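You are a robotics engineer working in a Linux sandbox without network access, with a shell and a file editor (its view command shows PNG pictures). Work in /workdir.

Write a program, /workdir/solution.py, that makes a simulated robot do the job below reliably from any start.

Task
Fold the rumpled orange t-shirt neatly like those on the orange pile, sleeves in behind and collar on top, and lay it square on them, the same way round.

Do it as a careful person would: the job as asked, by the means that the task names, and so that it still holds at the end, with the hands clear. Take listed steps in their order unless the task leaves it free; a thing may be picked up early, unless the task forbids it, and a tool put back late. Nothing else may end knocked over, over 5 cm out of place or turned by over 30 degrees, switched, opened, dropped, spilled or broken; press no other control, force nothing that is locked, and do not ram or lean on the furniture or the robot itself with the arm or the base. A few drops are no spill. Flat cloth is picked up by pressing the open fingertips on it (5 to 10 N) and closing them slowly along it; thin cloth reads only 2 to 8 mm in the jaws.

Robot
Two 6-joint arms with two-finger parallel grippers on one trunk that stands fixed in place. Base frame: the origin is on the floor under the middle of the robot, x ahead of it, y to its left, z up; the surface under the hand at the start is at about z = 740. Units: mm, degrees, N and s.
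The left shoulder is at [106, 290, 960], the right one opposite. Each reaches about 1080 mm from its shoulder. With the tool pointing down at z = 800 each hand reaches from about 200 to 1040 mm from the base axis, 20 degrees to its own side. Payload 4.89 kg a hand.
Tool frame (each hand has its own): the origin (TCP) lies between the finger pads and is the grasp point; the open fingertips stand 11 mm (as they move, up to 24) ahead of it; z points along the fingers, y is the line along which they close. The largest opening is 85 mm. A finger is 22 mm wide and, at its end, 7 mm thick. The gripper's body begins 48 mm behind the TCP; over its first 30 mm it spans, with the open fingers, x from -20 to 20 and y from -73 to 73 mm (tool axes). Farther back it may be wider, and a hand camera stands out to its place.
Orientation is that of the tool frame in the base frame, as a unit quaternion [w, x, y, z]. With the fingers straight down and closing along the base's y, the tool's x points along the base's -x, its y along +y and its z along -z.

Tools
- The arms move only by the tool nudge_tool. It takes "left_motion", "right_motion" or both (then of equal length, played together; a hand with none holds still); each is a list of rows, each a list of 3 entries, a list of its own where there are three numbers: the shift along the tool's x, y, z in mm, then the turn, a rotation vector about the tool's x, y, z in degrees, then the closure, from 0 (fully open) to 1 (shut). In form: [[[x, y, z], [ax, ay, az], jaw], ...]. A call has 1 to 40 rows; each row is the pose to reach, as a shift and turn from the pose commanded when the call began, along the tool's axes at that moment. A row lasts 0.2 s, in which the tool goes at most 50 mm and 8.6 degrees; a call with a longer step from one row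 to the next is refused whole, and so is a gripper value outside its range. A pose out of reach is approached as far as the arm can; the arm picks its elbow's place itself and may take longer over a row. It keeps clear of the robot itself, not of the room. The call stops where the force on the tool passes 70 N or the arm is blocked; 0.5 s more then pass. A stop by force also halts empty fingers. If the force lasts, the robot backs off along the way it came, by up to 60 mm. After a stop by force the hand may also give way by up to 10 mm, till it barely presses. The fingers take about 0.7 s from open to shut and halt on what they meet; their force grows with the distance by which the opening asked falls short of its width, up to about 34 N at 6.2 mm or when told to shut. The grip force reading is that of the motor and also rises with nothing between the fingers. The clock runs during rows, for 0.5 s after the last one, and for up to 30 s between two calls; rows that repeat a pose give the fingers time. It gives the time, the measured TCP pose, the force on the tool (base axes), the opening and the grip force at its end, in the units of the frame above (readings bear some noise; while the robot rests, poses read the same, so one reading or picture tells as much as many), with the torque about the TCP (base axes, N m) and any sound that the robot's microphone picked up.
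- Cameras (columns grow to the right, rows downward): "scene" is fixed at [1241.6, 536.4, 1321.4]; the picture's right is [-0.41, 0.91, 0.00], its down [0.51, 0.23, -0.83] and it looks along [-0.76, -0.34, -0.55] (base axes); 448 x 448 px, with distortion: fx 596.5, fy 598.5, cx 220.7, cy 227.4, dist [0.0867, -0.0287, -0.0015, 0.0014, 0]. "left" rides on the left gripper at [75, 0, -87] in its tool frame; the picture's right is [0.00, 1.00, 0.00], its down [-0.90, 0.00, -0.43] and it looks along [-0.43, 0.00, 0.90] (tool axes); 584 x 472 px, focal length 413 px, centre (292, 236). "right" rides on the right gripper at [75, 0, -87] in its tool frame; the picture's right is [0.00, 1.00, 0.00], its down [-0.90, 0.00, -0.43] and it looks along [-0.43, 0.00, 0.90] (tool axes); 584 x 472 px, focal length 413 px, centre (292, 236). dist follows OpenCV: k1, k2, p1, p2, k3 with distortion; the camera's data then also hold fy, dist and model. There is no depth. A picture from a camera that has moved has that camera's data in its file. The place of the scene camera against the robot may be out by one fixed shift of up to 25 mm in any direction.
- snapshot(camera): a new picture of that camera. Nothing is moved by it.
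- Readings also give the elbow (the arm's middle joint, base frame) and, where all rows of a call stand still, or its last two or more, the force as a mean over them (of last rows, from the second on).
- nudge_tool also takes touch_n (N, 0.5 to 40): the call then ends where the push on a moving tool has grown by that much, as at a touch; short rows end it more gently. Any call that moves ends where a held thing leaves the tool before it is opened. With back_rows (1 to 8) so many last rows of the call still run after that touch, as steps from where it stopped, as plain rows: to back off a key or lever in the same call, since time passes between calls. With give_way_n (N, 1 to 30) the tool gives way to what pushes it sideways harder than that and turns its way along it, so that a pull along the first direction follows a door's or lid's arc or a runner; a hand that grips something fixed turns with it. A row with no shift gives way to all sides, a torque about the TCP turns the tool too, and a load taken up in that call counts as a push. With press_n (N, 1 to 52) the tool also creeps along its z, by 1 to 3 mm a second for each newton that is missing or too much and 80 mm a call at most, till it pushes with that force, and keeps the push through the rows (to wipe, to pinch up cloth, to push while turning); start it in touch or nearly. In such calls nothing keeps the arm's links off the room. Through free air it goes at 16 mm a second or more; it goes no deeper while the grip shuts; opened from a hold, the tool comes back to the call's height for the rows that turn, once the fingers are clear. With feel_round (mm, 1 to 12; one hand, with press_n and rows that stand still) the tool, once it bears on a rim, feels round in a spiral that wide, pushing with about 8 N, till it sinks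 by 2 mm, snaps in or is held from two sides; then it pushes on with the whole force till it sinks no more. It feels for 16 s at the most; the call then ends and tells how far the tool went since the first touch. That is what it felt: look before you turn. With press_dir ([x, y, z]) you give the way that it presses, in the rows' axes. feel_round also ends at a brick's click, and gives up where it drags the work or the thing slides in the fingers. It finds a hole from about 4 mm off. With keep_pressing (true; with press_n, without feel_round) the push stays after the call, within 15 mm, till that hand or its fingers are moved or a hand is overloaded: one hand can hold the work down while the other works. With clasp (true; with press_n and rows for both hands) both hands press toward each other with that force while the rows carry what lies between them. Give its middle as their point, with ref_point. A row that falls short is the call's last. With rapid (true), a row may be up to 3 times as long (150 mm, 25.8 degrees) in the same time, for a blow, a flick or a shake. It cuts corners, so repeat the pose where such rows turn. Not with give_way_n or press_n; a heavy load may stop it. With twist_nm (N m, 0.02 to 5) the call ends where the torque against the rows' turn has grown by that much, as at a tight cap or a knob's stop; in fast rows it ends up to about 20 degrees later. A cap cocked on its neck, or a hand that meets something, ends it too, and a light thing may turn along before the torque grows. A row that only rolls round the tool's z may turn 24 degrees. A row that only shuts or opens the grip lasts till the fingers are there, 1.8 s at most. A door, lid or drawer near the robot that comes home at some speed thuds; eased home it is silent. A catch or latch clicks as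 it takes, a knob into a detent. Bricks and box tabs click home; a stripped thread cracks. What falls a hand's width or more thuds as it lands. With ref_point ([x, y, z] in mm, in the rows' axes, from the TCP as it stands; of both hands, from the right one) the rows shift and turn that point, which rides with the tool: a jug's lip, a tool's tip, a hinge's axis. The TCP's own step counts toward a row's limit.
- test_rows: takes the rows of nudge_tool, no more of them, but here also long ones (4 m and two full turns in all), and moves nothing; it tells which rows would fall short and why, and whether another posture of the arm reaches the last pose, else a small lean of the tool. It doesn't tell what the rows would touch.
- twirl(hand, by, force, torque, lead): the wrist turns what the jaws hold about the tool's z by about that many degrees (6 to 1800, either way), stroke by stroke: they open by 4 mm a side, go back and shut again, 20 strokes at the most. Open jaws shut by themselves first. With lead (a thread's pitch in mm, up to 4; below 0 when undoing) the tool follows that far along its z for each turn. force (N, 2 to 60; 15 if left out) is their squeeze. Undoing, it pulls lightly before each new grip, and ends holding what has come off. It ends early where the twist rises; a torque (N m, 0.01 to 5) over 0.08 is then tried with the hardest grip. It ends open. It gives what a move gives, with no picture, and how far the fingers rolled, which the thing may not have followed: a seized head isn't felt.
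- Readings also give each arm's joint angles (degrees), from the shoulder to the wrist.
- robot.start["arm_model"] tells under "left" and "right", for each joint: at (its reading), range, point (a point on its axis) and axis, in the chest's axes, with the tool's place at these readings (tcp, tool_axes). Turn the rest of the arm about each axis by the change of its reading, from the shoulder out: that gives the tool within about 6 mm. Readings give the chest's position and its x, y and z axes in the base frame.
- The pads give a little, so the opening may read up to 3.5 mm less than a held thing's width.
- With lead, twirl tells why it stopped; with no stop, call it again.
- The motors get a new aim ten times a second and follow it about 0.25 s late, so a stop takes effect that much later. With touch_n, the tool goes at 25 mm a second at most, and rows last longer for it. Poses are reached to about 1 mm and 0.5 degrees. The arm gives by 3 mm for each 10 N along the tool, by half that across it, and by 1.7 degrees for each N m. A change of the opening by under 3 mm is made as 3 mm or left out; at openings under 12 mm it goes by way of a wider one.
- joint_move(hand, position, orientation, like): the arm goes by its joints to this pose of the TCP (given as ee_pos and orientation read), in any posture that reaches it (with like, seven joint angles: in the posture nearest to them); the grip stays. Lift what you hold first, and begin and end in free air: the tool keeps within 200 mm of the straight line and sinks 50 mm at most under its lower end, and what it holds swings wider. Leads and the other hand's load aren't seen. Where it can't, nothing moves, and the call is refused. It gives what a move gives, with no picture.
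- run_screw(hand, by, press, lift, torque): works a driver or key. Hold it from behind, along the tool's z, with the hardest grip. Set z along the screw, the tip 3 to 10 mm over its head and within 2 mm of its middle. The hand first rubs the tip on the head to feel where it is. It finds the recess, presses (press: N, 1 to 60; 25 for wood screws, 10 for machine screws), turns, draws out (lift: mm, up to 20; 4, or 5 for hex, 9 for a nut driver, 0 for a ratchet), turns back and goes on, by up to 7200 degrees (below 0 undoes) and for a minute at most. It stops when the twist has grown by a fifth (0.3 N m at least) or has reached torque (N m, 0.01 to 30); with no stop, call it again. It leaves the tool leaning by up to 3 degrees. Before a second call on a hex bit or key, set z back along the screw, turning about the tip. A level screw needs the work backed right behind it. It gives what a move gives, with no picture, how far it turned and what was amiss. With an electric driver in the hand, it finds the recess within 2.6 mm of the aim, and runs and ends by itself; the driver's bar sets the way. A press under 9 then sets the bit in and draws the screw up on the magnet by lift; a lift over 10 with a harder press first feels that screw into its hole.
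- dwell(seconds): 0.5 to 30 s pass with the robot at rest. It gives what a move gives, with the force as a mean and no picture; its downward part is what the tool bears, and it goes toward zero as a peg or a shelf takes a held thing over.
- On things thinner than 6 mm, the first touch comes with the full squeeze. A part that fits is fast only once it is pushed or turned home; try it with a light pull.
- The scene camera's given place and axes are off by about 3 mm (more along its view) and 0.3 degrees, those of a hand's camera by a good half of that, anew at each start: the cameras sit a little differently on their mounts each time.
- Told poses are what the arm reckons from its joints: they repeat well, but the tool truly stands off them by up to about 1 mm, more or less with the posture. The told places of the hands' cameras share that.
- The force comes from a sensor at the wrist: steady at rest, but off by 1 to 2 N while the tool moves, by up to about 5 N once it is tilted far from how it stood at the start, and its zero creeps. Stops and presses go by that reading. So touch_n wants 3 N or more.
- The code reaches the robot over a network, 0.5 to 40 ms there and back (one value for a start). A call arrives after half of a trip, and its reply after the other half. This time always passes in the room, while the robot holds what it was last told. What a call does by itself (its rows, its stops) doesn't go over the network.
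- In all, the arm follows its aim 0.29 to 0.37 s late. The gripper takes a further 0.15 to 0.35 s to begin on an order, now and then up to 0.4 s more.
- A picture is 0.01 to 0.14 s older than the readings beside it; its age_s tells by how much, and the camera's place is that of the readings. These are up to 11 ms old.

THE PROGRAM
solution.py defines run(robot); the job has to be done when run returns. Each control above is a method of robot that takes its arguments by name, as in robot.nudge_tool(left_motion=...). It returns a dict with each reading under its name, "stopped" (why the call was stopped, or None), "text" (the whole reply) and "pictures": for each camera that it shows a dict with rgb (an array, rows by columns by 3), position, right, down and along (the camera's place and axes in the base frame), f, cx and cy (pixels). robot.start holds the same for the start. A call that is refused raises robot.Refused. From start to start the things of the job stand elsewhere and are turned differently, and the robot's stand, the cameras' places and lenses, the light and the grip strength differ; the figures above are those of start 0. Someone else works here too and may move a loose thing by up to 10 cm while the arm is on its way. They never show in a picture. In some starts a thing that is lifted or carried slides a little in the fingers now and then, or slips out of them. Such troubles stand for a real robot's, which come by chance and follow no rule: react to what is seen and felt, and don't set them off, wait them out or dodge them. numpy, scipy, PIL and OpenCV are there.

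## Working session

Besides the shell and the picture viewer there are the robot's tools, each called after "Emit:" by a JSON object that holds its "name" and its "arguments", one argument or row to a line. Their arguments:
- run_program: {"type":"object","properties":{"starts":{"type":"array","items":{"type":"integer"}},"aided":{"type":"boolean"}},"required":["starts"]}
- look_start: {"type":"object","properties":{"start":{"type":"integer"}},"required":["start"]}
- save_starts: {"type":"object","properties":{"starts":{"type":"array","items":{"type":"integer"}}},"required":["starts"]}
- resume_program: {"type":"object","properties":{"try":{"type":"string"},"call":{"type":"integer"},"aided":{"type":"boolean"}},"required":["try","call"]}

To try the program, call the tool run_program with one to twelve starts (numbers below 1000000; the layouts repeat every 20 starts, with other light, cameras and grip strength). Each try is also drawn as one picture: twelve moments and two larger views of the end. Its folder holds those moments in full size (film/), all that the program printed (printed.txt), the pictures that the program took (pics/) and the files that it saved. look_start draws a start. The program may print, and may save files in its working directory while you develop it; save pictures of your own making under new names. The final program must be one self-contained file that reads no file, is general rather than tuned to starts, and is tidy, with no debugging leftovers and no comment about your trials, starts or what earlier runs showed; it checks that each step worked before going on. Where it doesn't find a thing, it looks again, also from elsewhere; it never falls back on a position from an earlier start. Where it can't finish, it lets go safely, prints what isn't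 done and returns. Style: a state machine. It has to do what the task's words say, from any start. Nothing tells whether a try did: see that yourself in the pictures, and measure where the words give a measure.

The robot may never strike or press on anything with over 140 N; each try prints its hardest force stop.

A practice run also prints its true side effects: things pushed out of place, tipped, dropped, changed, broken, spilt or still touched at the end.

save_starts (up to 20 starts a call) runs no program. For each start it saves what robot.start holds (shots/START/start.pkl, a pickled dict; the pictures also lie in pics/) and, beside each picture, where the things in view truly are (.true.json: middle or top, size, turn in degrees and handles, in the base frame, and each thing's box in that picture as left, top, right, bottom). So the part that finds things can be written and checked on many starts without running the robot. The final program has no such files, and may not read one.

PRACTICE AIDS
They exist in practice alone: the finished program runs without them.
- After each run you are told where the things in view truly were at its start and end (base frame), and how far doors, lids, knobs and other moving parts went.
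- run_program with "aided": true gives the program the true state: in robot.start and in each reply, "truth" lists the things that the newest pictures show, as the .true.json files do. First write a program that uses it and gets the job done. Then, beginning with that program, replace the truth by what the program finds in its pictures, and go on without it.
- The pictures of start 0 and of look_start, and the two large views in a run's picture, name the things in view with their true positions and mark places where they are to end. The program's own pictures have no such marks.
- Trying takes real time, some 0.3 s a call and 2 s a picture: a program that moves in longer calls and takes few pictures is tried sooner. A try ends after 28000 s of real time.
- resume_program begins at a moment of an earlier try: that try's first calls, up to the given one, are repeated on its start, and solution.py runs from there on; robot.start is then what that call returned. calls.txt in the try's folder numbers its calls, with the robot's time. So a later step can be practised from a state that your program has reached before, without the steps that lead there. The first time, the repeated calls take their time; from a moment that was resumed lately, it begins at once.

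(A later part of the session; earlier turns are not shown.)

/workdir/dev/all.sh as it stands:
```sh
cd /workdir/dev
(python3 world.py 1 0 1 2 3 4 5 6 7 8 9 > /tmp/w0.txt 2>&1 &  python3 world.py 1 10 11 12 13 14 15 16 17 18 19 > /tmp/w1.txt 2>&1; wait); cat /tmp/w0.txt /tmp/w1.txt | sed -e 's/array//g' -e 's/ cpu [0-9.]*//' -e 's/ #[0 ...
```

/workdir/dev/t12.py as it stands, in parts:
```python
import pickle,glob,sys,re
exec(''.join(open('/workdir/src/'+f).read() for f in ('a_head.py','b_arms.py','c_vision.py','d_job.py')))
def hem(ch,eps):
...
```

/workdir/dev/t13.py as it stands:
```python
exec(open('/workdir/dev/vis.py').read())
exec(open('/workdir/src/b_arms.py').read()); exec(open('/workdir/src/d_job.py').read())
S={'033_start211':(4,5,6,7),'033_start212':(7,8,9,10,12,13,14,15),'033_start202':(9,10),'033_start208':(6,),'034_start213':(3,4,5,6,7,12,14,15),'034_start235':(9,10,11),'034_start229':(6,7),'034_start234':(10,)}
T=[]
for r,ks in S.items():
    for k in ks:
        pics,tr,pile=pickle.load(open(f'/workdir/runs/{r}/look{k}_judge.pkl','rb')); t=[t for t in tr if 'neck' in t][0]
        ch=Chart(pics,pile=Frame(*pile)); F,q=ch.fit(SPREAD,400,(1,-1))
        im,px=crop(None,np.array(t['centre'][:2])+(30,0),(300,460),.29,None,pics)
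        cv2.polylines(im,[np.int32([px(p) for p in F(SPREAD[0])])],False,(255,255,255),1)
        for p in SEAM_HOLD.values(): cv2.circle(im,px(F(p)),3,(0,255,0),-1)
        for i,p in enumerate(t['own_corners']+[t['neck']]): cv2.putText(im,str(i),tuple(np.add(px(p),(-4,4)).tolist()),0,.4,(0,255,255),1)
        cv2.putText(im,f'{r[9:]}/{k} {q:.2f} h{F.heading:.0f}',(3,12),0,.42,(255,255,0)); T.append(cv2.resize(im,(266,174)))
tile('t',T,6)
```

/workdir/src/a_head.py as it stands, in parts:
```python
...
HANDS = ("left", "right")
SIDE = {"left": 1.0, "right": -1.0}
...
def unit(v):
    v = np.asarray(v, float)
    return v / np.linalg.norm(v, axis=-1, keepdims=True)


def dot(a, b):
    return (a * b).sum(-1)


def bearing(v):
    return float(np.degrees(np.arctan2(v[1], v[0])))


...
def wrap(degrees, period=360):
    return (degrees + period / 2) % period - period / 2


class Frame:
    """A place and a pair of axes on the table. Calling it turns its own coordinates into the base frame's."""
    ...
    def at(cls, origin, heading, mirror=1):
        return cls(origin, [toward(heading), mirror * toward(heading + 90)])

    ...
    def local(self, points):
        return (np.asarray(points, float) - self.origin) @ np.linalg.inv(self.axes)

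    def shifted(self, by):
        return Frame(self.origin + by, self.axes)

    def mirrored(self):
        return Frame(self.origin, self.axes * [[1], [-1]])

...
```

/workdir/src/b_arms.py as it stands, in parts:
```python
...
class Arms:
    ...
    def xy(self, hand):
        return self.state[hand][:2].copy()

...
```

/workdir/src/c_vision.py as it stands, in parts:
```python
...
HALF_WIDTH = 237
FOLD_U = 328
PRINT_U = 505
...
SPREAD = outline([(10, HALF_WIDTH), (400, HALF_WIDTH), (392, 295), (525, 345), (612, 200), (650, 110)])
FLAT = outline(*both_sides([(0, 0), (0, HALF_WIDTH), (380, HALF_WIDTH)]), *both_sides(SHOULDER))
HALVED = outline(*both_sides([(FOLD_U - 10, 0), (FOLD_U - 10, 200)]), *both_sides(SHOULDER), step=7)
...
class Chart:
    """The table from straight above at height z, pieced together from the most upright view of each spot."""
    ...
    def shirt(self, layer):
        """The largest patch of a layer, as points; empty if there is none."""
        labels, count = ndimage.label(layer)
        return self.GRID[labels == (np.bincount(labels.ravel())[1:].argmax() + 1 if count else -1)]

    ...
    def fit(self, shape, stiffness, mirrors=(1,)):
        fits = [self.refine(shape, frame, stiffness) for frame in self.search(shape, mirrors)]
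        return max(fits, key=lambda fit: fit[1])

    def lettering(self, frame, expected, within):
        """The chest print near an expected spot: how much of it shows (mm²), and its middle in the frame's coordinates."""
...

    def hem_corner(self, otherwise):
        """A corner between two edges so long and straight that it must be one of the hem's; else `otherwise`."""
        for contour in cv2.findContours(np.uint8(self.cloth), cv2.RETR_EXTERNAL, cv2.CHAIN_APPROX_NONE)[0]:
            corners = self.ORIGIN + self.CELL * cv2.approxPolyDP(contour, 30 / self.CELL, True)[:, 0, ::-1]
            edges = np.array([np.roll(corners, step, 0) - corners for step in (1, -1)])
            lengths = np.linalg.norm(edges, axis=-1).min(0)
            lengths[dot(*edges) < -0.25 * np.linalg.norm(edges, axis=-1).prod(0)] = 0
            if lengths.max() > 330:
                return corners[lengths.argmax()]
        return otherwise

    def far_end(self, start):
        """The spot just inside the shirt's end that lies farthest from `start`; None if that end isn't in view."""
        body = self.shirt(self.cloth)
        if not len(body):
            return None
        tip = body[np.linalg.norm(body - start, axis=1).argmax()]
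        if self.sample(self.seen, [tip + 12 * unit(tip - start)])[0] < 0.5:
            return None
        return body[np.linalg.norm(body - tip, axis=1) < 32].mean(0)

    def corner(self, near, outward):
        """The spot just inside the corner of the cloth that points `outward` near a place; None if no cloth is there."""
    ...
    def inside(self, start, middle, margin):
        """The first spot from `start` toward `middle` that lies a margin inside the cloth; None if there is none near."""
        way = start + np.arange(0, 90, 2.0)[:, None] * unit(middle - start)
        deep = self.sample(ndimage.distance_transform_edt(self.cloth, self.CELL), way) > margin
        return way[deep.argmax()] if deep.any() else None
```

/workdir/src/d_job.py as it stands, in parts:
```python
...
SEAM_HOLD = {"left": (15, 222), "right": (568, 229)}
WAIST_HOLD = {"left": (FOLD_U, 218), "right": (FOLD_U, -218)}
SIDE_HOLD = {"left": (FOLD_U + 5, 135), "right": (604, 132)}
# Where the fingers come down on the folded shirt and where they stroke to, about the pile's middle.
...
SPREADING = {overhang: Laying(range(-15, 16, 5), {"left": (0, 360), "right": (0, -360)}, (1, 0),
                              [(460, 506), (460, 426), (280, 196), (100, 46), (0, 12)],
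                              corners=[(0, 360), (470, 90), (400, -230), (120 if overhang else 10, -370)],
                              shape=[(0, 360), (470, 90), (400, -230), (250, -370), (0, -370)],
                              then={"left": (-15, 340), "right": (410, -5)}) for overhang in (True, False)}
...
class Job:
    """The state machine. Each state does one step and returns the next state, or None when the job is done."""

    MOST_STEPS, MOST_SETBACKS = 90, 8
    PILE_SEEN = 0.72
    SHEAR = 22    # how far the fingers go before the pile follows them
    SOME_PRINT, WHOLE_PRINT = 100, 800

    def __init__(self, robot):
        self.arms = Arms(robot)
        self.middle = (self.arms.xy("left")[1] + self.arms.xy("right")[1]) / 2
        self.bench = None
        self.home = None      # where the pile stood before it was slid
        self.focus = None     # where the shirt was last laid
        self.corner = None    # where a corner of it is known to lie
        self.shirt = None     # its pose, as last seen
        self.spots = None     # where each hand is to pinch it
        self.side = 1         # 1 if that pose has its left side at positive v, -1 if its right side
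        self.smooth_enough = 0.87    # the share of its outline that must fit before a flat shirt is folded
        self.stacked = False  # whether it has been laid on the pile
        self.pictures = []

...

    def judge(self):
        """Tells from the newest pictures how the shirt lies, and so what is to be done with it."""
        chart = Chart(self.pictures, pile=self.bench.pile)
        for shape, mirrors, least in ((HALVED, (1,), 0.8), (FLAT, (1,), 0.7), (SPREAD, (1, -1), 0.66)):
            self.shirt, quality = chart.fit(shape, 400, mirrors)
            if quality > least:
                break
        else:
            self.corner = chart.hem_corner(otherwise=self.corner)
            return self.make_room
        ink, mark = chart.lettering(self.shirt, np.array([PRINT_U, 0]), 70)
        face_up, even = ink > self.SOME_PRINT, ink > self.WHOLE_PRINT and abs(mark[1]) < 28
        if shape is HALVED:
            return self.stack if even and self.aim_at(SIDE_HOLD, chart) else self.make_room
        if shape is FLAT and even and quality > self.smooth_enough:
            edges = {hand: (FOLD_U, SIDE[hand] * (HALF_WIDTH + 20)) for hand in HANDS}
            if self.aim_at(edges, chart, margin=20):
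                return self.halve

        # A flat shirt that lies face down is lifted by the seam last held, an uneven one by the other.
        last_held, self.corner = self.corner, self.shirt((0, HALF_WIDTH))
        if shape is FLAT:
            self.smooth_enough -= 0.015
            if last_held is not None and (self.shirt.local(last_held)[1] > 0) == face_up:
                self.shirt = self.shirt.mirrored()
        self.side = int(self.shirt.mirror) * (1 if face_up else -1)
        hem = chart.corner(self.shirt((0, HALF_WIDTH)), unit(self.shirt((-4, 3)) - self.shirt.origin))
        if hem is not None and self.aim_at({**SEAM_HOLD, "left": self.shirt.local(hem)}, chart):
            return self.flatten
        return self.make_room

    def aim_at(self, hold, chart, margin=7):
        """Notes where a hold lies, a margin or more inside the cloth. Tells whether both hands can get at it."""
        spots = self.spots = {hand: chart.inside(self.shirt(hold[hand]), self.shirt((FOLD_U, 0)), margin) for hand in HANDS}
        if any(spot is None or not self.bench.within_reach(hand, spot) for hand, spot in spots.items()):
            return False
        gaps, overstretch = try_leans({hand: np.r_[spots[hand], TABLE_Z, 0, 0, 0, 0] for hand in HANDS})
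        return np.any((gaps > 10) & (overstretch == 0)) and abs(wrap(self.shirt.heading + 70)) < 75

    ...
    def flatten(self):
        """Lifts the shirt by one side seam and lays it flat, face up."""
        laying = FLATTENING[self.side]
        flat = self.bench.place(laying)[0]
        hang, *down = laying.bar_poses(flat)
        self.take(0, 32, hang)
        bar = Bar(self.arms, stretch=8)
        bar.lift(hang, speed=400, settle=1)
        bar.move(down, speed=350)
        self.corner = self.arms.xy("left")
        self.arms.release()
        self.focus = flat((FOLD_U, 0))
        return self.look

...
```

View /workdir/pics/t.png

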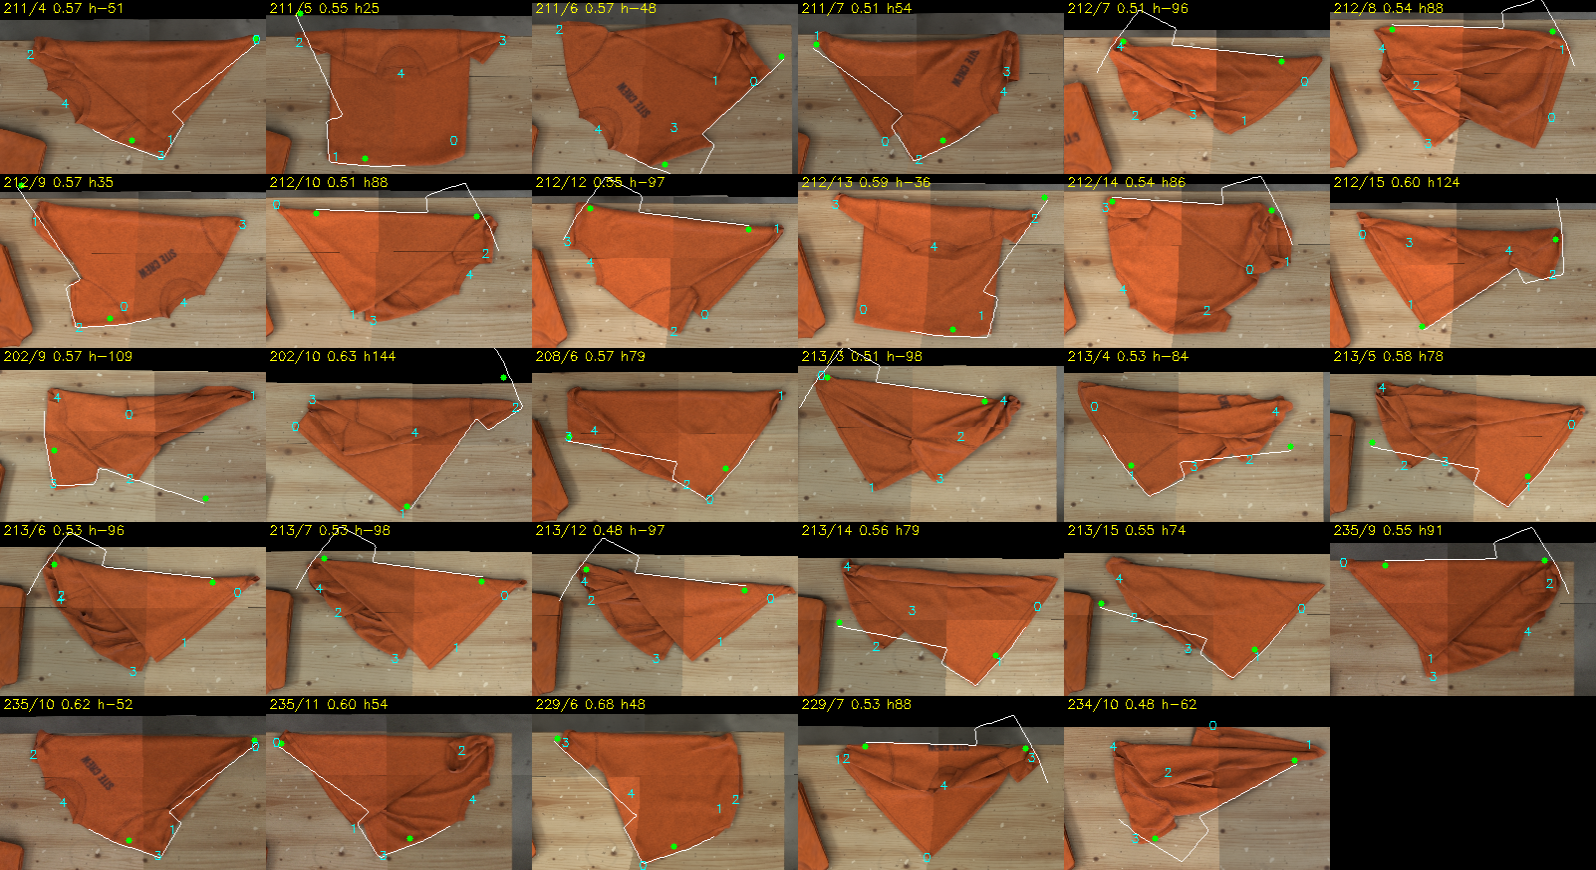

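```bash
cd /workdir/src; python3 - <<'E'
def sub(f,a,b):
    s=open(f).read(); assert s.count(a)==1,(f,a,s.count(a)); open(f,'w').write(s.replace(a,b))
f='c_vision.py'; s=open(f).read()
a=s.index('    def hem_corner('); b=s.index('    def far_end(')
s=s[:a]+'''    def diagonal(self):
        """A rough pose of the shirt, taken to be spread from a corner with edges as long as the hem's; None if it has none."""
        body = self.shirt(self.cloth)
        for contour in cv2.findContours(np.uint8(self.cloth), cv2.RETR_EXTERNAL, cv2.CHAIN_APPROX_NONE)[0]:
            corners = self.ORIGIN + self.CELL * cv2.approxPolyDP(contour, 30 / self.CELL, True)[:, 0, ::-1]
            edges = np.array([np.roll(corners, step, 0) - corners for step in (1, -1)])
            lengths = np.linalg.norm(edges, axis=-1)
            shorter = lengths.min(0) * (dot(*edges) > -0.25 * lengths.prod(0))
            if shorter.max() > 330:
                hem = corners[shorter.argmax()]
                along = bearing(body[np.linalg.norm(body - hem, axis=1).argmax()] - hem)
                mirror = np.sign(wrap(bearing(body.mean(0) - hem) - along))
                pose = Frame.at((0, 0), along + 42 * mirror, mirror)
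                return pose.shifted(hem - pose((0, HALF_WIDTH)))
        return None

'''+s[b:]
open(f,'w').write(s)
d='d_job.py'; s=open(d).read()
a=s.index('    def judge(self):'); b=s.index('    def aim_at(')
s=s[:a]+'''    def judge(self):
        """Tells from the newest pictures how the shirt lies, and so what is to be done with it."""
        chart = Chart(self.pictures, pile=self.bench.pile)
        for shape, mirrors, least in ((HALVED, (1,), 0.8), (FLAT, (1,), 0.7), (SPREAD, (1, -1), 0.66)):
            pose, quality = chart.fit(shape, 400, mirrors)
            if quality > least:
                break
        else:  # go by a corner of the hem, unless that has just been done in vain
            pose = None if self.guessed else chart.diagonal()
        self.guessed = quality <= least
        if pose is None:
            return self.make_room

        ink, mark = chart.lettering(pose, np.array([PRINT_U, 0]), 70)
        face_up, even = ink > self.SOME_PRINT, ink > self.WHOLE_PRINT and abs(mark[1]) < 28
        if shape is HALVED:
            return self.stack if even and self.aim_at(SIDE_HOLD, pose, chart) else self.make_room
        seams = [pose]
        if shape is FLAT:
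            edges = {hand: (FOLD_U, SIDE[hand] * (HALF_WIDTH + 20)) for hand in HANDS}
            if even and quality > self.smooth_enough and self.aim_at(edges, pose, chart, margin=20):
                return self.halve
            # A shirt that lies face down is best lifted by the seam last held, an uneven one by the other.
            self.smooth_enough -= 0.015
            other_first = self.corner is not None and (pose.local(self.corner)[1] > 0) == face_up
            seams.insert(0 if other_first else 1, pose.mirrored())
        for seam in seams:
            hem = chart.corner(seam((0, HALF_WIDTH)), unit(seam((-4, 3)) - seam.origin))
            if hem is not None and self.aim_at({**SEAM_HOLD, "left": seam.local(hem)}, seam, chart):
                self.side = int(seam.mirror) * (1 if face_up else -1)
                return self.flatten
        self.corner = pose((0, HALF_WIDTH))
        return self.make_room

'''+s[b:]
open(d,'w').write(s)
sub(d,'''    def aim_at(self, hold, chart, margin=7):
        """Notes where a hold lies, a margin or more inside the cloth. Tells whether both hands can get at it."""
        spots = self.spots = {hand: chart.inside(self.shirt(hold[hand]), self.shirt((FOLD_U, 0)), margin) for hand in HANDS}
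''','''    def aim_at(self, hold, pose, chart, margin=7):
        """Notes where a hold lies, a margin or more inside the cloth. Tells whether both hands can get at it."""
        spots = {hand: chart.inside(pose(hold[hand]), pose((FOLD_U, 0)), margin) for hand in HANDS}
        self.shirt, self.spots = pose, spots
''')
sub(d,'abs(wrap(self.shirt.heading + 70)) < 75','abs(wrap(pose.heading + 70)) < 75')
sub(d,'''        self.corner = None
        laying = SPREADING''','''        self.corner, self.guessed = None, False
        laying = SPREADING''')
sub(d,'self.corner = self.arms.xy("left")','self.corner = self.arms.xy("right")')
sub(d,'''        self.spots = None ''','''        self.guessed = False  # whether that pose was a guess
        self.spots = None ''')
sub(d,'SIDE_HOLD = {"left": (FOLD_U + 5, 135), "right": (604, 132)}','SIDE_HOLD = {"left": (FOLD_U + 5, 136), "right": (604, 135)}')
sub(d,'MOST_STEPS, MOST_SETBACKS = 90, 8','MOST_STEPS, MOST_SETBACKS = 110, 6')
E
cd ../dev; sed -i 's/F,q=ch.fit(SPREAD,400,(1,-1))/F,q=ch.diagonal(),0/; s/^        im,px=crop/        F=F or Frame.at((0,0),0)\n        im,px=crop/' t13.py; python3 t13.py;  bash all.sh | grep -E "layout|LOOP|Error|REACH|JOINT|STEP|Trace" | tr '\n' ' '
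```

```text
layout 0 layout 1 layout 2 layout 3 layout 4 layout 5 layout 6 layout 7 layout 8 layout 9 layout 10 layout 11 layout 12 layout 13 layout 14 layout 15 layout 16 layout 17 layout 18 layout 19 
```

View /workdir/pics/t.png

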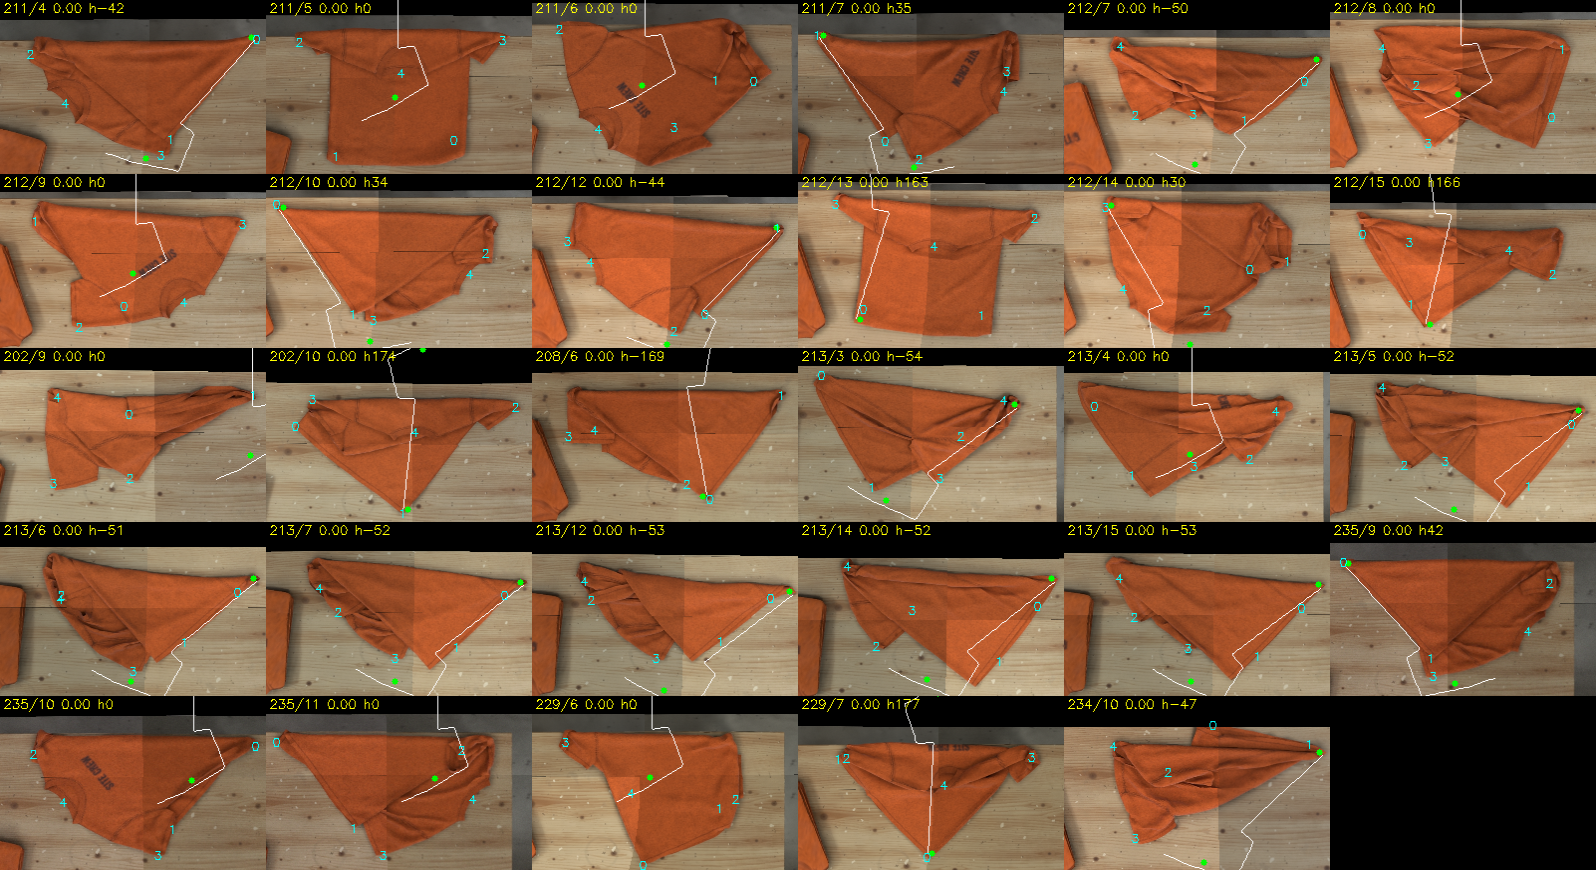

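```bash
cd /workdir; wc -l src/*; cat src/a_head* src/b_arms*
```

```text
   90 src/a_head.py
  362 src/b_arms.py
  252 src/c_vision.py
  486 src/d_job.py
 1190 total
"""Folds a rumpled t-shirt like those on the pile and lays it square on them.

The shirt is worked in five holds. After each the robot looks, and what it sees picks the next state:

  heap     one hand lifts a corner; the other takes the tail, and they spread the shirt along that diagonal
  spread   it is lifted by one side seam and laid out flat, face up
  flat     it is lifted across its middle and laid down with the hem behind the shoulders
  halved   it is lifted along one side and let down on the pile so that both sleeves go in behind
  stacked  the result is checked, and the pile is slid home if it had to be moved into reach

Units are mm, degrees, N and s, in the robot's base frame.
"""
import cv2
import numpy as np
from scipy import ndimage
from scipy.spatial.transform import Rotation

HANDS = ("left", "right")
SIDE = {"left": 1.0, "right": -1.0}
UP = np.array([0.0, 0.0, 1.0])
TABLE_Z = 740.0
PILE_Z = 779.0


class Trouble(Exception):
    """A step did not work; the hands are cleared and the robot looks again."""


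class Parted(Trouble):
    """A move was stopped because something left the fingers."""


class Impossible(Exception):
    """The job cannot be finished."""


# ---------------------------------------------------------------------------------------------- geometry

def unit(v):
    v = np.asarray(v, float)
    return v / np.linalg.norm(v, axis=-1, keepdims=True)


def dot(a, b):
    return (a * b).sum(-1)


def bearing(v):
    return float(np.degrees(np.arctan2(v[1], v[0])))


def toward(degrees):
    return np.stack([np.cos(np.radians(degrees)), np.sin(np.radians(degrees))], -1)


def wrap(degrees, period=360):
    return (degrees + period / 2) % period - period / 2


class Frame:
    """A place and a pair of axes on the table. Calling it turns its own coordinates into the base frame's."""

    def __init__(self, origin, axes):
        self.origin = np.asarray(origin, float)
        self.axes = np.asarray(axes, float)

    @classmethod
    def at(cls, origin, heading, mirror=1):
        return cls(origin, [toward(heading), mirror * toward(heading + 90)])

    def __call__(self, points):
        return np.asarray(points, float) @ self.axes + self.origin

    def local(self, points):
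        return (np.asarray(points, float) - self.origin) @ np.linalg.inv(self.axes)

    def shifted(self, by):
        return Frame(self.origin + by, self.axes)

    def mirrored(self):
        return Frame(self.origin, self.axes * [[1], [-1]])

    @property
    def heading(self):
        return bearing(self.axes[0])

    @property
    def mirror(self):
        return np.sign(np.linalg.det(self.axes))


# ---------------------------------------------------------------------------------------------- the arms' shape
# A hand's state is (x, y, z, yaw, tilt, lean, opening): the place of the fingertips, the turn about the vertical,
# the least tilt of the fingers away from the arm's foot, their lean to the side, and the gap between them.
# The right arm is reckoned as a mirrored left one.

STATE = {"x": 0, "y": 1, "z": 2, "yaw": 3, "tilt": 4, "lean": 5, "opening": 6}
FINGERS_DOWN = Rotation.from_euler("y", 180, degrees=True)
FOOT = np.array([60.0, 420.0, 960.0])
UPPER_ARM, FOREARM, WRIST_SIDE, WRIST_DROP = 425.0, 392.0, 134.0, 100.0
TIP = 24.0
HAND = 242.0 + TIP
STRETCHED = 805.0
WIDE_OPEN = 85.0
LINK_RADII = np.array([88.0, 95, 38, 43, 43, 45, 25, 25])
LEANS = {"left": np.array([(tilt, lean) for tilt in range(0, 71, 10) for lean in (0, -10, -20, -30)]),
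         "right": np.array([(0, lean) for lean in (0, 10, 20, 30)])}
LEAN_PAIRS = np.indices([len(LEANS[hand]) for hand in HANDS]).reshape(2, -1)
LEAN_OPTIONS = np.hstack([LEANS[hand][picks] for hand, picks in zip(HANDS, LEAN_PAIRS)]).astype(float)


def fingers_short(opening):
    """How much less far open fingertips stand out than shut ones."""
    return 57 - np.sqrt(57 ** 2 - max(opening / 2 - 6, 0) ** 2)


def posture(hand, tips):
    """For fingertip places: the bearing of the arm, the tilt needed to get there, and the reach to spare."""
    x, y, height = np.moveaxis(np.asarray(tips, float) * [1, SIDE[hand], 1] - FOOT, -1, 0)
    across = np.maximum(np.hypot(x, y), 150)
    heading = SIDE[hand] * (np.arctan2(y, x) + np.arcsin(WRIST_SIDE / across))
    out = np.sqrt(across ** 2 - WRIST_SIDE ** 2)
    span, wrist = np.hypot(out, height), np.hypot(WRIST_DROP, HAND)
    bend = np.arccos(np.clip((span ** 2 + wrist ** 2 - STRETCHED ** 2) / (2 * span * wrist), -1, 1))
    tilt = np.maximum(0, np.arctan2(height, out) - bend + np.arctan2(HAND, WRIST_DROP))
    return np.degrees(heading), np.degrees(tilt), STRETCHED + wrist - span


def wrist_of(tips, pointing):
    """The two corners of the left wrist, the normal of the arm's plane, and how far the arm is stretched."""
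    lower = tips - HAND * pointing
    x, y, _ = np.moveaxis(lower - FOOT, -1, 0)
    angle = np.arctan2(y, x) + np.arcsin(np.minimum(1, WRIST_SIDE / np.hypot(x, y)))
    normal = np.stack([-np.sin(angle), np.cos(angle), 0 * angle], -1)
    upper = lower - WRIST_DROP * unit(np.cross(pointing, normal))
    return lower, upper, normal, np.linalg.norm(upper + WRIST_SIDE * normal - FOOT, axis=-1)


def tool_poses(hand, states):
    """Tool positions and rotations for hand states, tilted outward as far as the reach demands."""
    mirror = np.array([1, SIDE[hand], 1])
    heading, least, _ = posture(hand, states[:, :3])
    forward = np.column_stack([toward(heading), 0 * heading])
    hinge = np.cross(forward, UP)
    leaning = states[:, 5:6] * forward
    tilts = np.maximum(least, states[:, 4])[:, None] + np.arange(0, 40, 4.0)
    turns = tilts[..., None] * hinge[:, None] + leaning[:, None]
    pointing = Rotation.from_rotvec(turns.reshape(-1, 3), degrees=True).apply(-UP).reshape(turns.shape)
    spans = np.minimum.accumulate(wrist_of((states[:, :3] * mirror)[:, None], pointing * mirror)[3], axis=1)
    tilt = np.array([np.interp(-max(STRETCHED + 0.5, s[-1] + 0.01), -s, t) for s, t in zip(spans, tilts)])
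    rotations = (Rotation.from_rotvec(tilt[:, None] * hinge + leaning, degrees=True)
                 * Rotation.from_rotvec(states[:, 3:4] * UP, degrees=True) * FINGERS_DOWN)
    return states[:, :3] - TIP * rotations.apply(UP), rotations


def links(hand, states):
    """The axes of the arm's links, hand and camera for hand states, and how far the arm is stretched."""
    mirror = np.array([1, SIDE[hand], 1])
    tool, rotations = tool_poses(hand, states)
    tool, x, z = tool * mirror, rotations.apply([1, 0, 0]) * mirror, rotations.apply(UP) * mirror
    lower, upper, normal, span = wrist_of(tool + TIP * z, z)
    forward = np.cross(normal, UP)
    rise = np.arctan2(upper[:, 2] - FOOT[2], dot(upper - FOOT, forward))
    rise += np.arccos(np.clip((span ** 2 + UPPER_ARM ** 2 - FOREARM ** 2) / (2 * UPPER_ARM * span), -1, 1))
    elbow = FOOT + UPPER_ARM * (np.cos(rise)[:, None] * forward + np.sin(rise)[:, None] * UP)
    camera = tool + 75 * x - 87 * z
    axes = [(FOOT - 138 * normal, elbow - 138 * normal), (elbow - 147 * normal, elbow - 27 * normal),
            (elbow - 7 * normal, upper + 127 * normal), (upper + 137 * normal, upper),
            (upper + (upper - lower) / 5, lower), (lower - 20 * z, lower + 170 * z),
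            (tool - 50 * z, tool + 10 * z), (camera, camera - 25 * z)]
    return np.array(axes).transpose(2, 0, 1, 3) * mirror, span


def clearance(left, right):
    """The least gap between the two arms' links."""
    points = left[:, :, :1] + np.linspace(0, 1, 7)[:, None] * (left[:, :, 1:] - left[:, :, :1])
    start = right[:, None, None, :, 0]
    along = right[:, None, None, :, 1] - start
    offset = points[:, :, :, None] - start
    share = np.clip(dot(offset, along) / dot(along, along), 0, 1)
    distance = np.linalg.norm(offset - share[..., None] * along, axis=-1).min(2)
    return (distance - LINK_RADII[:, None] - LINK_RADII).min((1, 2))


def try_leans(states):
    """For one state of each hand and every pair of leans: the gap between the arms and any overstretch."""
    axes, spans = [], []
    for hand, picks in zip(HANDS, LEAN_PAIRS):
        leaning = np.tile(states[hand], (len(LEANS[hand]), 1))
        leaning[:, 4:6] = LEANS[hand]
        link_axes, span = links(hand, leaning)
        axes.append(link_axes[picks])
        spans.append(span[picks])
    return clearance(*axes), np.maximum(0, np.maximum(*spans) - STRETCHED - 2)


def keep_apart(paths):
    """Fills in how the wrists lean along a path of both hands, so that the arms clear each other."""
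    steps = np.maximum(*[np.linalg.norm(np.diff(path[:, :3], axis=0), axis=1) for path in paths.values()])
    travel = np.r_[0, np.cumsum(steps + 1e-3)]
    stops = np.unique(np.r_[np.searchsorted(travel, np.arange(0, travel[-1], 40)), len(travel) - 1])
    for path in paths.values():
        path[:, 4:6] = path[0, 4:6] * np.maximum(0, 1 - travel / min(travel[-1], 200))[:, None]
    if clearance(*[links(hand, paths[hand][stops])[0] for hand in HANDS]).min() > 16:
        return
    first = np.r_[paths["left"][0, 4:6], paths["right"][0, 4:6]]
    change = 3 * ((LEAN_OPTIONS[:, None] - LEAN_OPTIONS) ** 2).sum(-1)
    cost = 3 * ((LEAN_OPTIONS - first) ** 2).sum(1)
    came_from = []
    for stop in stops[1:]:
        gap, overstretch = try_leans({hand: paths[hand][stop] for hand in HANDS})
        upright = 0.3 if paths["left"][stop, 2] > TABLE_Z + 120 else 5
        came_from.append((cost[:, None] + change).argmin(0))
        cost = (cost[:, None] + change).min(0) + upright * (LEAN_OPTIONS ** 2).sum(1)
        cost += 100 * np.maximum(0, 20 - gap) ** 2 + 1e4 * overstretch
    picks = [cost.argmin()]
    for choices in came_from[:0:-1]:
        picks.insert(0, choices[picks[0]])
    leans = np.vstack([first, LEAN_OPTIONS[picks]])
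    for column in range(4):
        paths[HANDS[column // 2]][:, 4 + column % 2] = np.interp(travel, travel[stops], leans[:, column])


def to(xy=None, z=None, **more):
    """A waypoint: the parts of a hand's state that are to change."""
    if xy is not None:
        more.update(x=xy[0], y=xy[1])
    if z is not None:
        more.update(z=z)
    return more


# ---------------------------------------------------------------------------------------------- moving

class Arms:
    """Moves the hands along waypoints, and pinches, holds and lets go of cloth."""

    ROW_TIME = 0.2
    PINCH_FORCE = 7
    EMPTY = 0.8
    DRAW_UP = 70

    def __init__(self, robot):
        self.robot = robot
        self.readings = dict(robot.start)
        self.holding = set()
        self.state = {hand: np.r_[np.zeros(6), min(self.width(hand), WIDE_OPEN)] for hand in HANDS}
        self.aim = {}
        for hand in HANDS:
            self.take_bearings(hand)

    def width(self, hand):
        return self.readings[hand + "_width"]

    def force(self, hand):
        return np.array(self.readings[hand + "_ft_force"], float)

    def xy(self, hand):
        return self.state[hand][:2].copy()

    def take_bearings(self, hand):
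        """Sets the hand's state to its measured pose."""
        position = np.array(self.readings[hand + "_ee_pos"], float)
        rotation = Rotation.from_quat(np.roll(self.readings[hand + "_orientation"], -1))
        state = np.r_[position + TIP * rotation.apply(UP), 0, self.state[hand][4:]]
        turn = (FINGERS_DOWN * tool_poses(hand, state[None])[1][0].inv() * rotation * FINGERS_DOWN).apply([1, 0, 0])
        heading = posture(hand, state[:3])[0]
        state[3] = heading + wrap(bearing(turn) - heading)
        self.state[hand], self.aim[hand] = state, (position, rotation)

    def play(self, rows, **options):
        """Sends rows of hand states. Raises Trouble if they are stopped, fall short or lose the cloth."""
        for first in range(0, len(next(iter(rows.values()))), 40):
            call, ends = dict(options), {}
            for hand, states in rows.items():
                states = states[first:first + 40]
                positions, rotations = tool_poses(hand, states)
                position, rotation = self.aim[hand]
                shifts = rotation.inv().apply(positions - position)
                turns = (rotation.inv() * rotations).as_rotvec(degrees=True)
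                jaws = np.clip(1 - states[:, 6] / WIDE_OPEN, 0, 1)
                call[hand + "_motion"] = [list(row) for row in zip(shifts.tolist(), turns.tolist(), jaws.tolist())]
                ends[hand] = states[-1].copy(), (positions[-1], rotations[-1])
                if self.strides(np.vstack([position, positions]), Rotation.concatenate([rotation, rotations])).max() > 49:
                    call["rapid"] = True
            try:
                reply = self.robot.nudge_tool(**call)
            except self.robot.Refused as refusal:
                raise Trouble(f"a move was refused: {refusal}")
            self.readings.update(reply)
            miss = 0
            for hand in rows:
                self.state[hand], self.aim[hand] = ends[hand]
                off = np.linalg.norm(reply[hand + "_ee_pos"] - self.aim[hand][0])
                if reply["stopped"] or "press_n" in options or off > 12 or any("out of reach" in key for key in reply):
                    self.take_bearings(hand)
                miss = max(miss, off)
            if any(self.width(hand) < self.EMPTY for hand in self.holding):
                raise Trouble("the shirt slipped from a hand")
            if reply["stopped"] or miss > 45:
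                reason = reply["stopped"] or "a move fell short"
                raise Parted(reason) if "left the tool" in reason else Trouble(reason)

    @staticmethod
    def strides(positions, rotations):
        """Length of each step between poses, a turn counting as the shift that takes as long."""
        turns = np.degrees((rotations[:-1].inv() * rotations[1:]).magnitude())
        return np.maximum(np.linalg.norm(np.diff(positions, axis=0), axis=1), 5.9 * turns)

    def go(self, ways, speed=650, push=1800, settle=0, **options):
        """Takes each hand through its waypoints, all in step, speeding up and slowing down evenly."""
        paths = {}
        for hand, waypoints in ways.items():
            knots = [self.state[hand]]
            for waypoint in waypoints:
                knots.append(knots[-1].copy())
                knots[-1][[STATE[name] for name in waypoint]] = list(waypoint.values())
                heading = posture(hand, knots[-1][:3])[0]
                knots[-1][3] = np.clip(knots[-1][3], heading - 160, heading + 160)
            at = np.linspace(0, len(waypoints), 121)
            paths[hand] = np.column_stack([np.interp(at, range(len(knots)), part) for part in np.transpose(knots)])
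        if len(paths) == 2:
            keep_apart(paths)
        travel = np.r_[0, np.cumsum(np.max([self.strides(*tool_poses(*item)) for item in paths.items()], 0) + 1e-4)]
        length = travel[-1]
        speed = min(speed, np.sqrt(length * push))
        ramp = speed / push
        duration = length / speed + ramp
        t = np.linspace(0, duration, int(np.ceil(duration / self.ROW_TIME)) + 1)[1:]
        done = np.select([t < ramp, t > duration - ramp], [push * t ** 2 / 2, length - push * (duration - t) ** 2 / 2],
                         speed * (t - ramp / 2))
        done = np.r_[done, [length] * settle]
        self.play({hand: np.column_stack([np.interp(done, travel, part) for part in path.T])
                   for hand, path in paths.items()}, **options)

    def travel(self, goals):
        """Takes empty hands to their goals, rising clear of the table first."""
        ways = {hand: [to(z=max(self.state[hand][2], TABLE_Z + 170)), goal] for hand, goal in goals.items()}
        try:
            self.go(ways, settle=1)
        except Parted:  # what the open fingers rested on counts as held
            self.go(ways, settle=1)

    def aside(self, hand, work):
        """A goal that keeps a hand out of the way of the other one's work."""
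        y = max(450, SIDE[hand] * work[1] + 450)
        return to((420, SIDE[hand] * y), TABLE_Z + 360, yaw=0, opening=WIDE_OPEN)

    def photograph(self, spots):
        """Pictures from above the spots (by hand), or from as near to there as the hands can point down."""
        goals = {}
        for hand, (x, y) in spots.items():
            x, z = max(x, 380), TABLE_Z + 520
            while posture(hand, [x, y, z])[1] > 0:
                if z > TABLE_Z + 390:
                    z -= 20
                else:
                    x, y = x - 10, y + 25 * np.sign(SIDE[hand] * FOOT[1] - y)
            goals[hand] = to((x, y), z, yaw=0, opening=WIDE_OPEN)
        if len(goals) == 1 and not self.holding:
            idle, = set(HANDS) - set(goals)
            goals[idle] = self.aside(idle, (x, y))
        self.travel(goals)
        return [self.robot.snapshot(camera=hand)["pictures"][hand] for hand in spots]

    @staticmethod
    def pinch_yaw(hand, spot, ridge, turn, opening):
        """The yaw that raises a ridge nearest to the one wanted with level fingertips, and leaves room to turn."""
        heading, tilt, _ = posture(hand, [*spot, TABLE_Z])
        room = np.degrees(np.arcsin(min(1, 2 / (opening * np.sin(np.radians(tilt)) + 1e-6))))
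        off = np.clip(wrap(ridge - heading, 180), -room, room)
        return heading - turn / 2 + wrap(off + turn / 2, 180)

    def pinch(self, spots, ridge, opening, turn=0, z=TABLE_Z, full=None):
        """Pinches up a ridge of cloth at each hand's (spot, inward direction).

        Tries again, wider and farther in, on a miss or where the jaws read less than `full`, that of all the layers.
        """
        for attempt in range(3):
            gap = opening + 6 * attempt
            todo = {hand: spot + 8 * attempt * inward for hand, (spot, inward) in spots.items() if hand not in self.holding}
            goals = {hand: to(spot, z + 60, yaw=self.pinch_yaw(hand, spot, ridge, turn, gap), opening=gap)
                     for hand, spot in todo.items()}
            if attempt:
                self.go({hand: [to(opening=gap), to(z=z + 40), goal] for hand, goal in goals.items()})
            else:
                work = next(iter(todo.values()))
                self.travel({**{hand: self.aside(hand, work) for hand in HANDS if hand not in self.holding}, **goals})
            self.go({hand: [to(z=z + 3 - fingers_short(gap))] for hand in todo}, speed=200, push=1200)
            gaps = gap * np.r_[1, np.linspace(1, 0, 9), 0, 0, 0]
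            rows = {hand: np.tile(self.state[hand], (len(gaps), 1)) for hand in todo}
            for states in rows.values():
                states[:, 6] = gaps
                states[1::2, :2] += 1.5 * toward(states[0, 3])  # a slight rub keeps the fingers from sticking
            self.play(rows, press_n=self.PINCH_FORCE)
            if any(self.width(hand) > 5 for hand in todo):  # cloth may be trapped under the tips, not between them
                self.go({hand: [to(z=z + 20)] for hand in todo}, settle=2)
            wanted = full if full and not attempt else {}
            self.holding |= {hand for hand in todo if self.width(hand) >= wanted.get(hand, self.EMPTY)}
            if self.holding >= set(spots):
                return
        raise Trouble("the fingers caught no cloth")

    def release(self, away=(0, 0), hands=HANDS):
        """Opens the hands that hold cloth and draws them up out of it."""
        rows = {hand: np.tile(self.state[hand], (5, 1)) for hand in self.holding & set(hands)}
        self.holding -= set(rows)
        for states in rows.values():
            states[:, 6] = 40
            states[1:, 2] += self.DRAW_UP * np.array([0.1, 0.35, 0.7, 1])
            states[1:, :2] += np.outer([0.35, 0.7, 0.9, 1], away)
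        if rows:
            self.play(rows)


class Bar:
    """Both hands carrying one line of the shirt. Its poses are (middle, bearing from right to left hand, z)."""

    def __init__(self, arms, stretch=0):
        self.arms = arms
        line = arms.xy("left") - arms.xy("right")
        self.length = np.linalg.norm(line) + stretch
        self.yaw = {hand: arms.state[hand][3] for hand in HANDS}
        self.start = (arms.xy("left") + arms.xy("right")) / 2, bearing(line), min(arms.state[h][2] for h in HANDS)

    def move(self, poses, speed, push=1200, settle=0):
        ways = {hand: [] for hand in HANDS}
        for middle, angle, z in poses:
            turn = wrap(angle - self.start[1])
            for hand in HANDS:
                ways[hand].append(to(middle + SIDE[hand] * self.length / 2 * toward(angle), z, yaw=self.yaw[hand] + turn))
        self.arms.go(ways, speed, push, settle)

    def lift(self, pose, upright=0.25, **pace):
        """Rises to a pose, straight up for the first share of the way."""
        (middle, angle, z), (end_middle, end_angle, end_z) = self.start, pose
        shares = np.linspace(0, 1, 7)[1:]
        self.move([(middle + across * (end_middle - middle), angle + across * wrap(end_angle - angle), z + up * (end_z - z))
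                   for across, up in zip(np.maximum(0, (shares - upright) / (1 - upright)), np.minimum(1, 1.3 * shares))],
                  **pace)

    def pull_taut(self, pose, longest):
        """Draws the hands apart in short steps till the cloth between them pulls."""
        def tension():
            return (self.arms.force("right") - self.arms.force("left"))[:2] @ toward(pose[1]) / 2

        slack = tension()
        while self.length < longest and tension() - slack < 1.2:
            self.length += 24
            self.move([pose], speed=450)
        self.length -= 10
```

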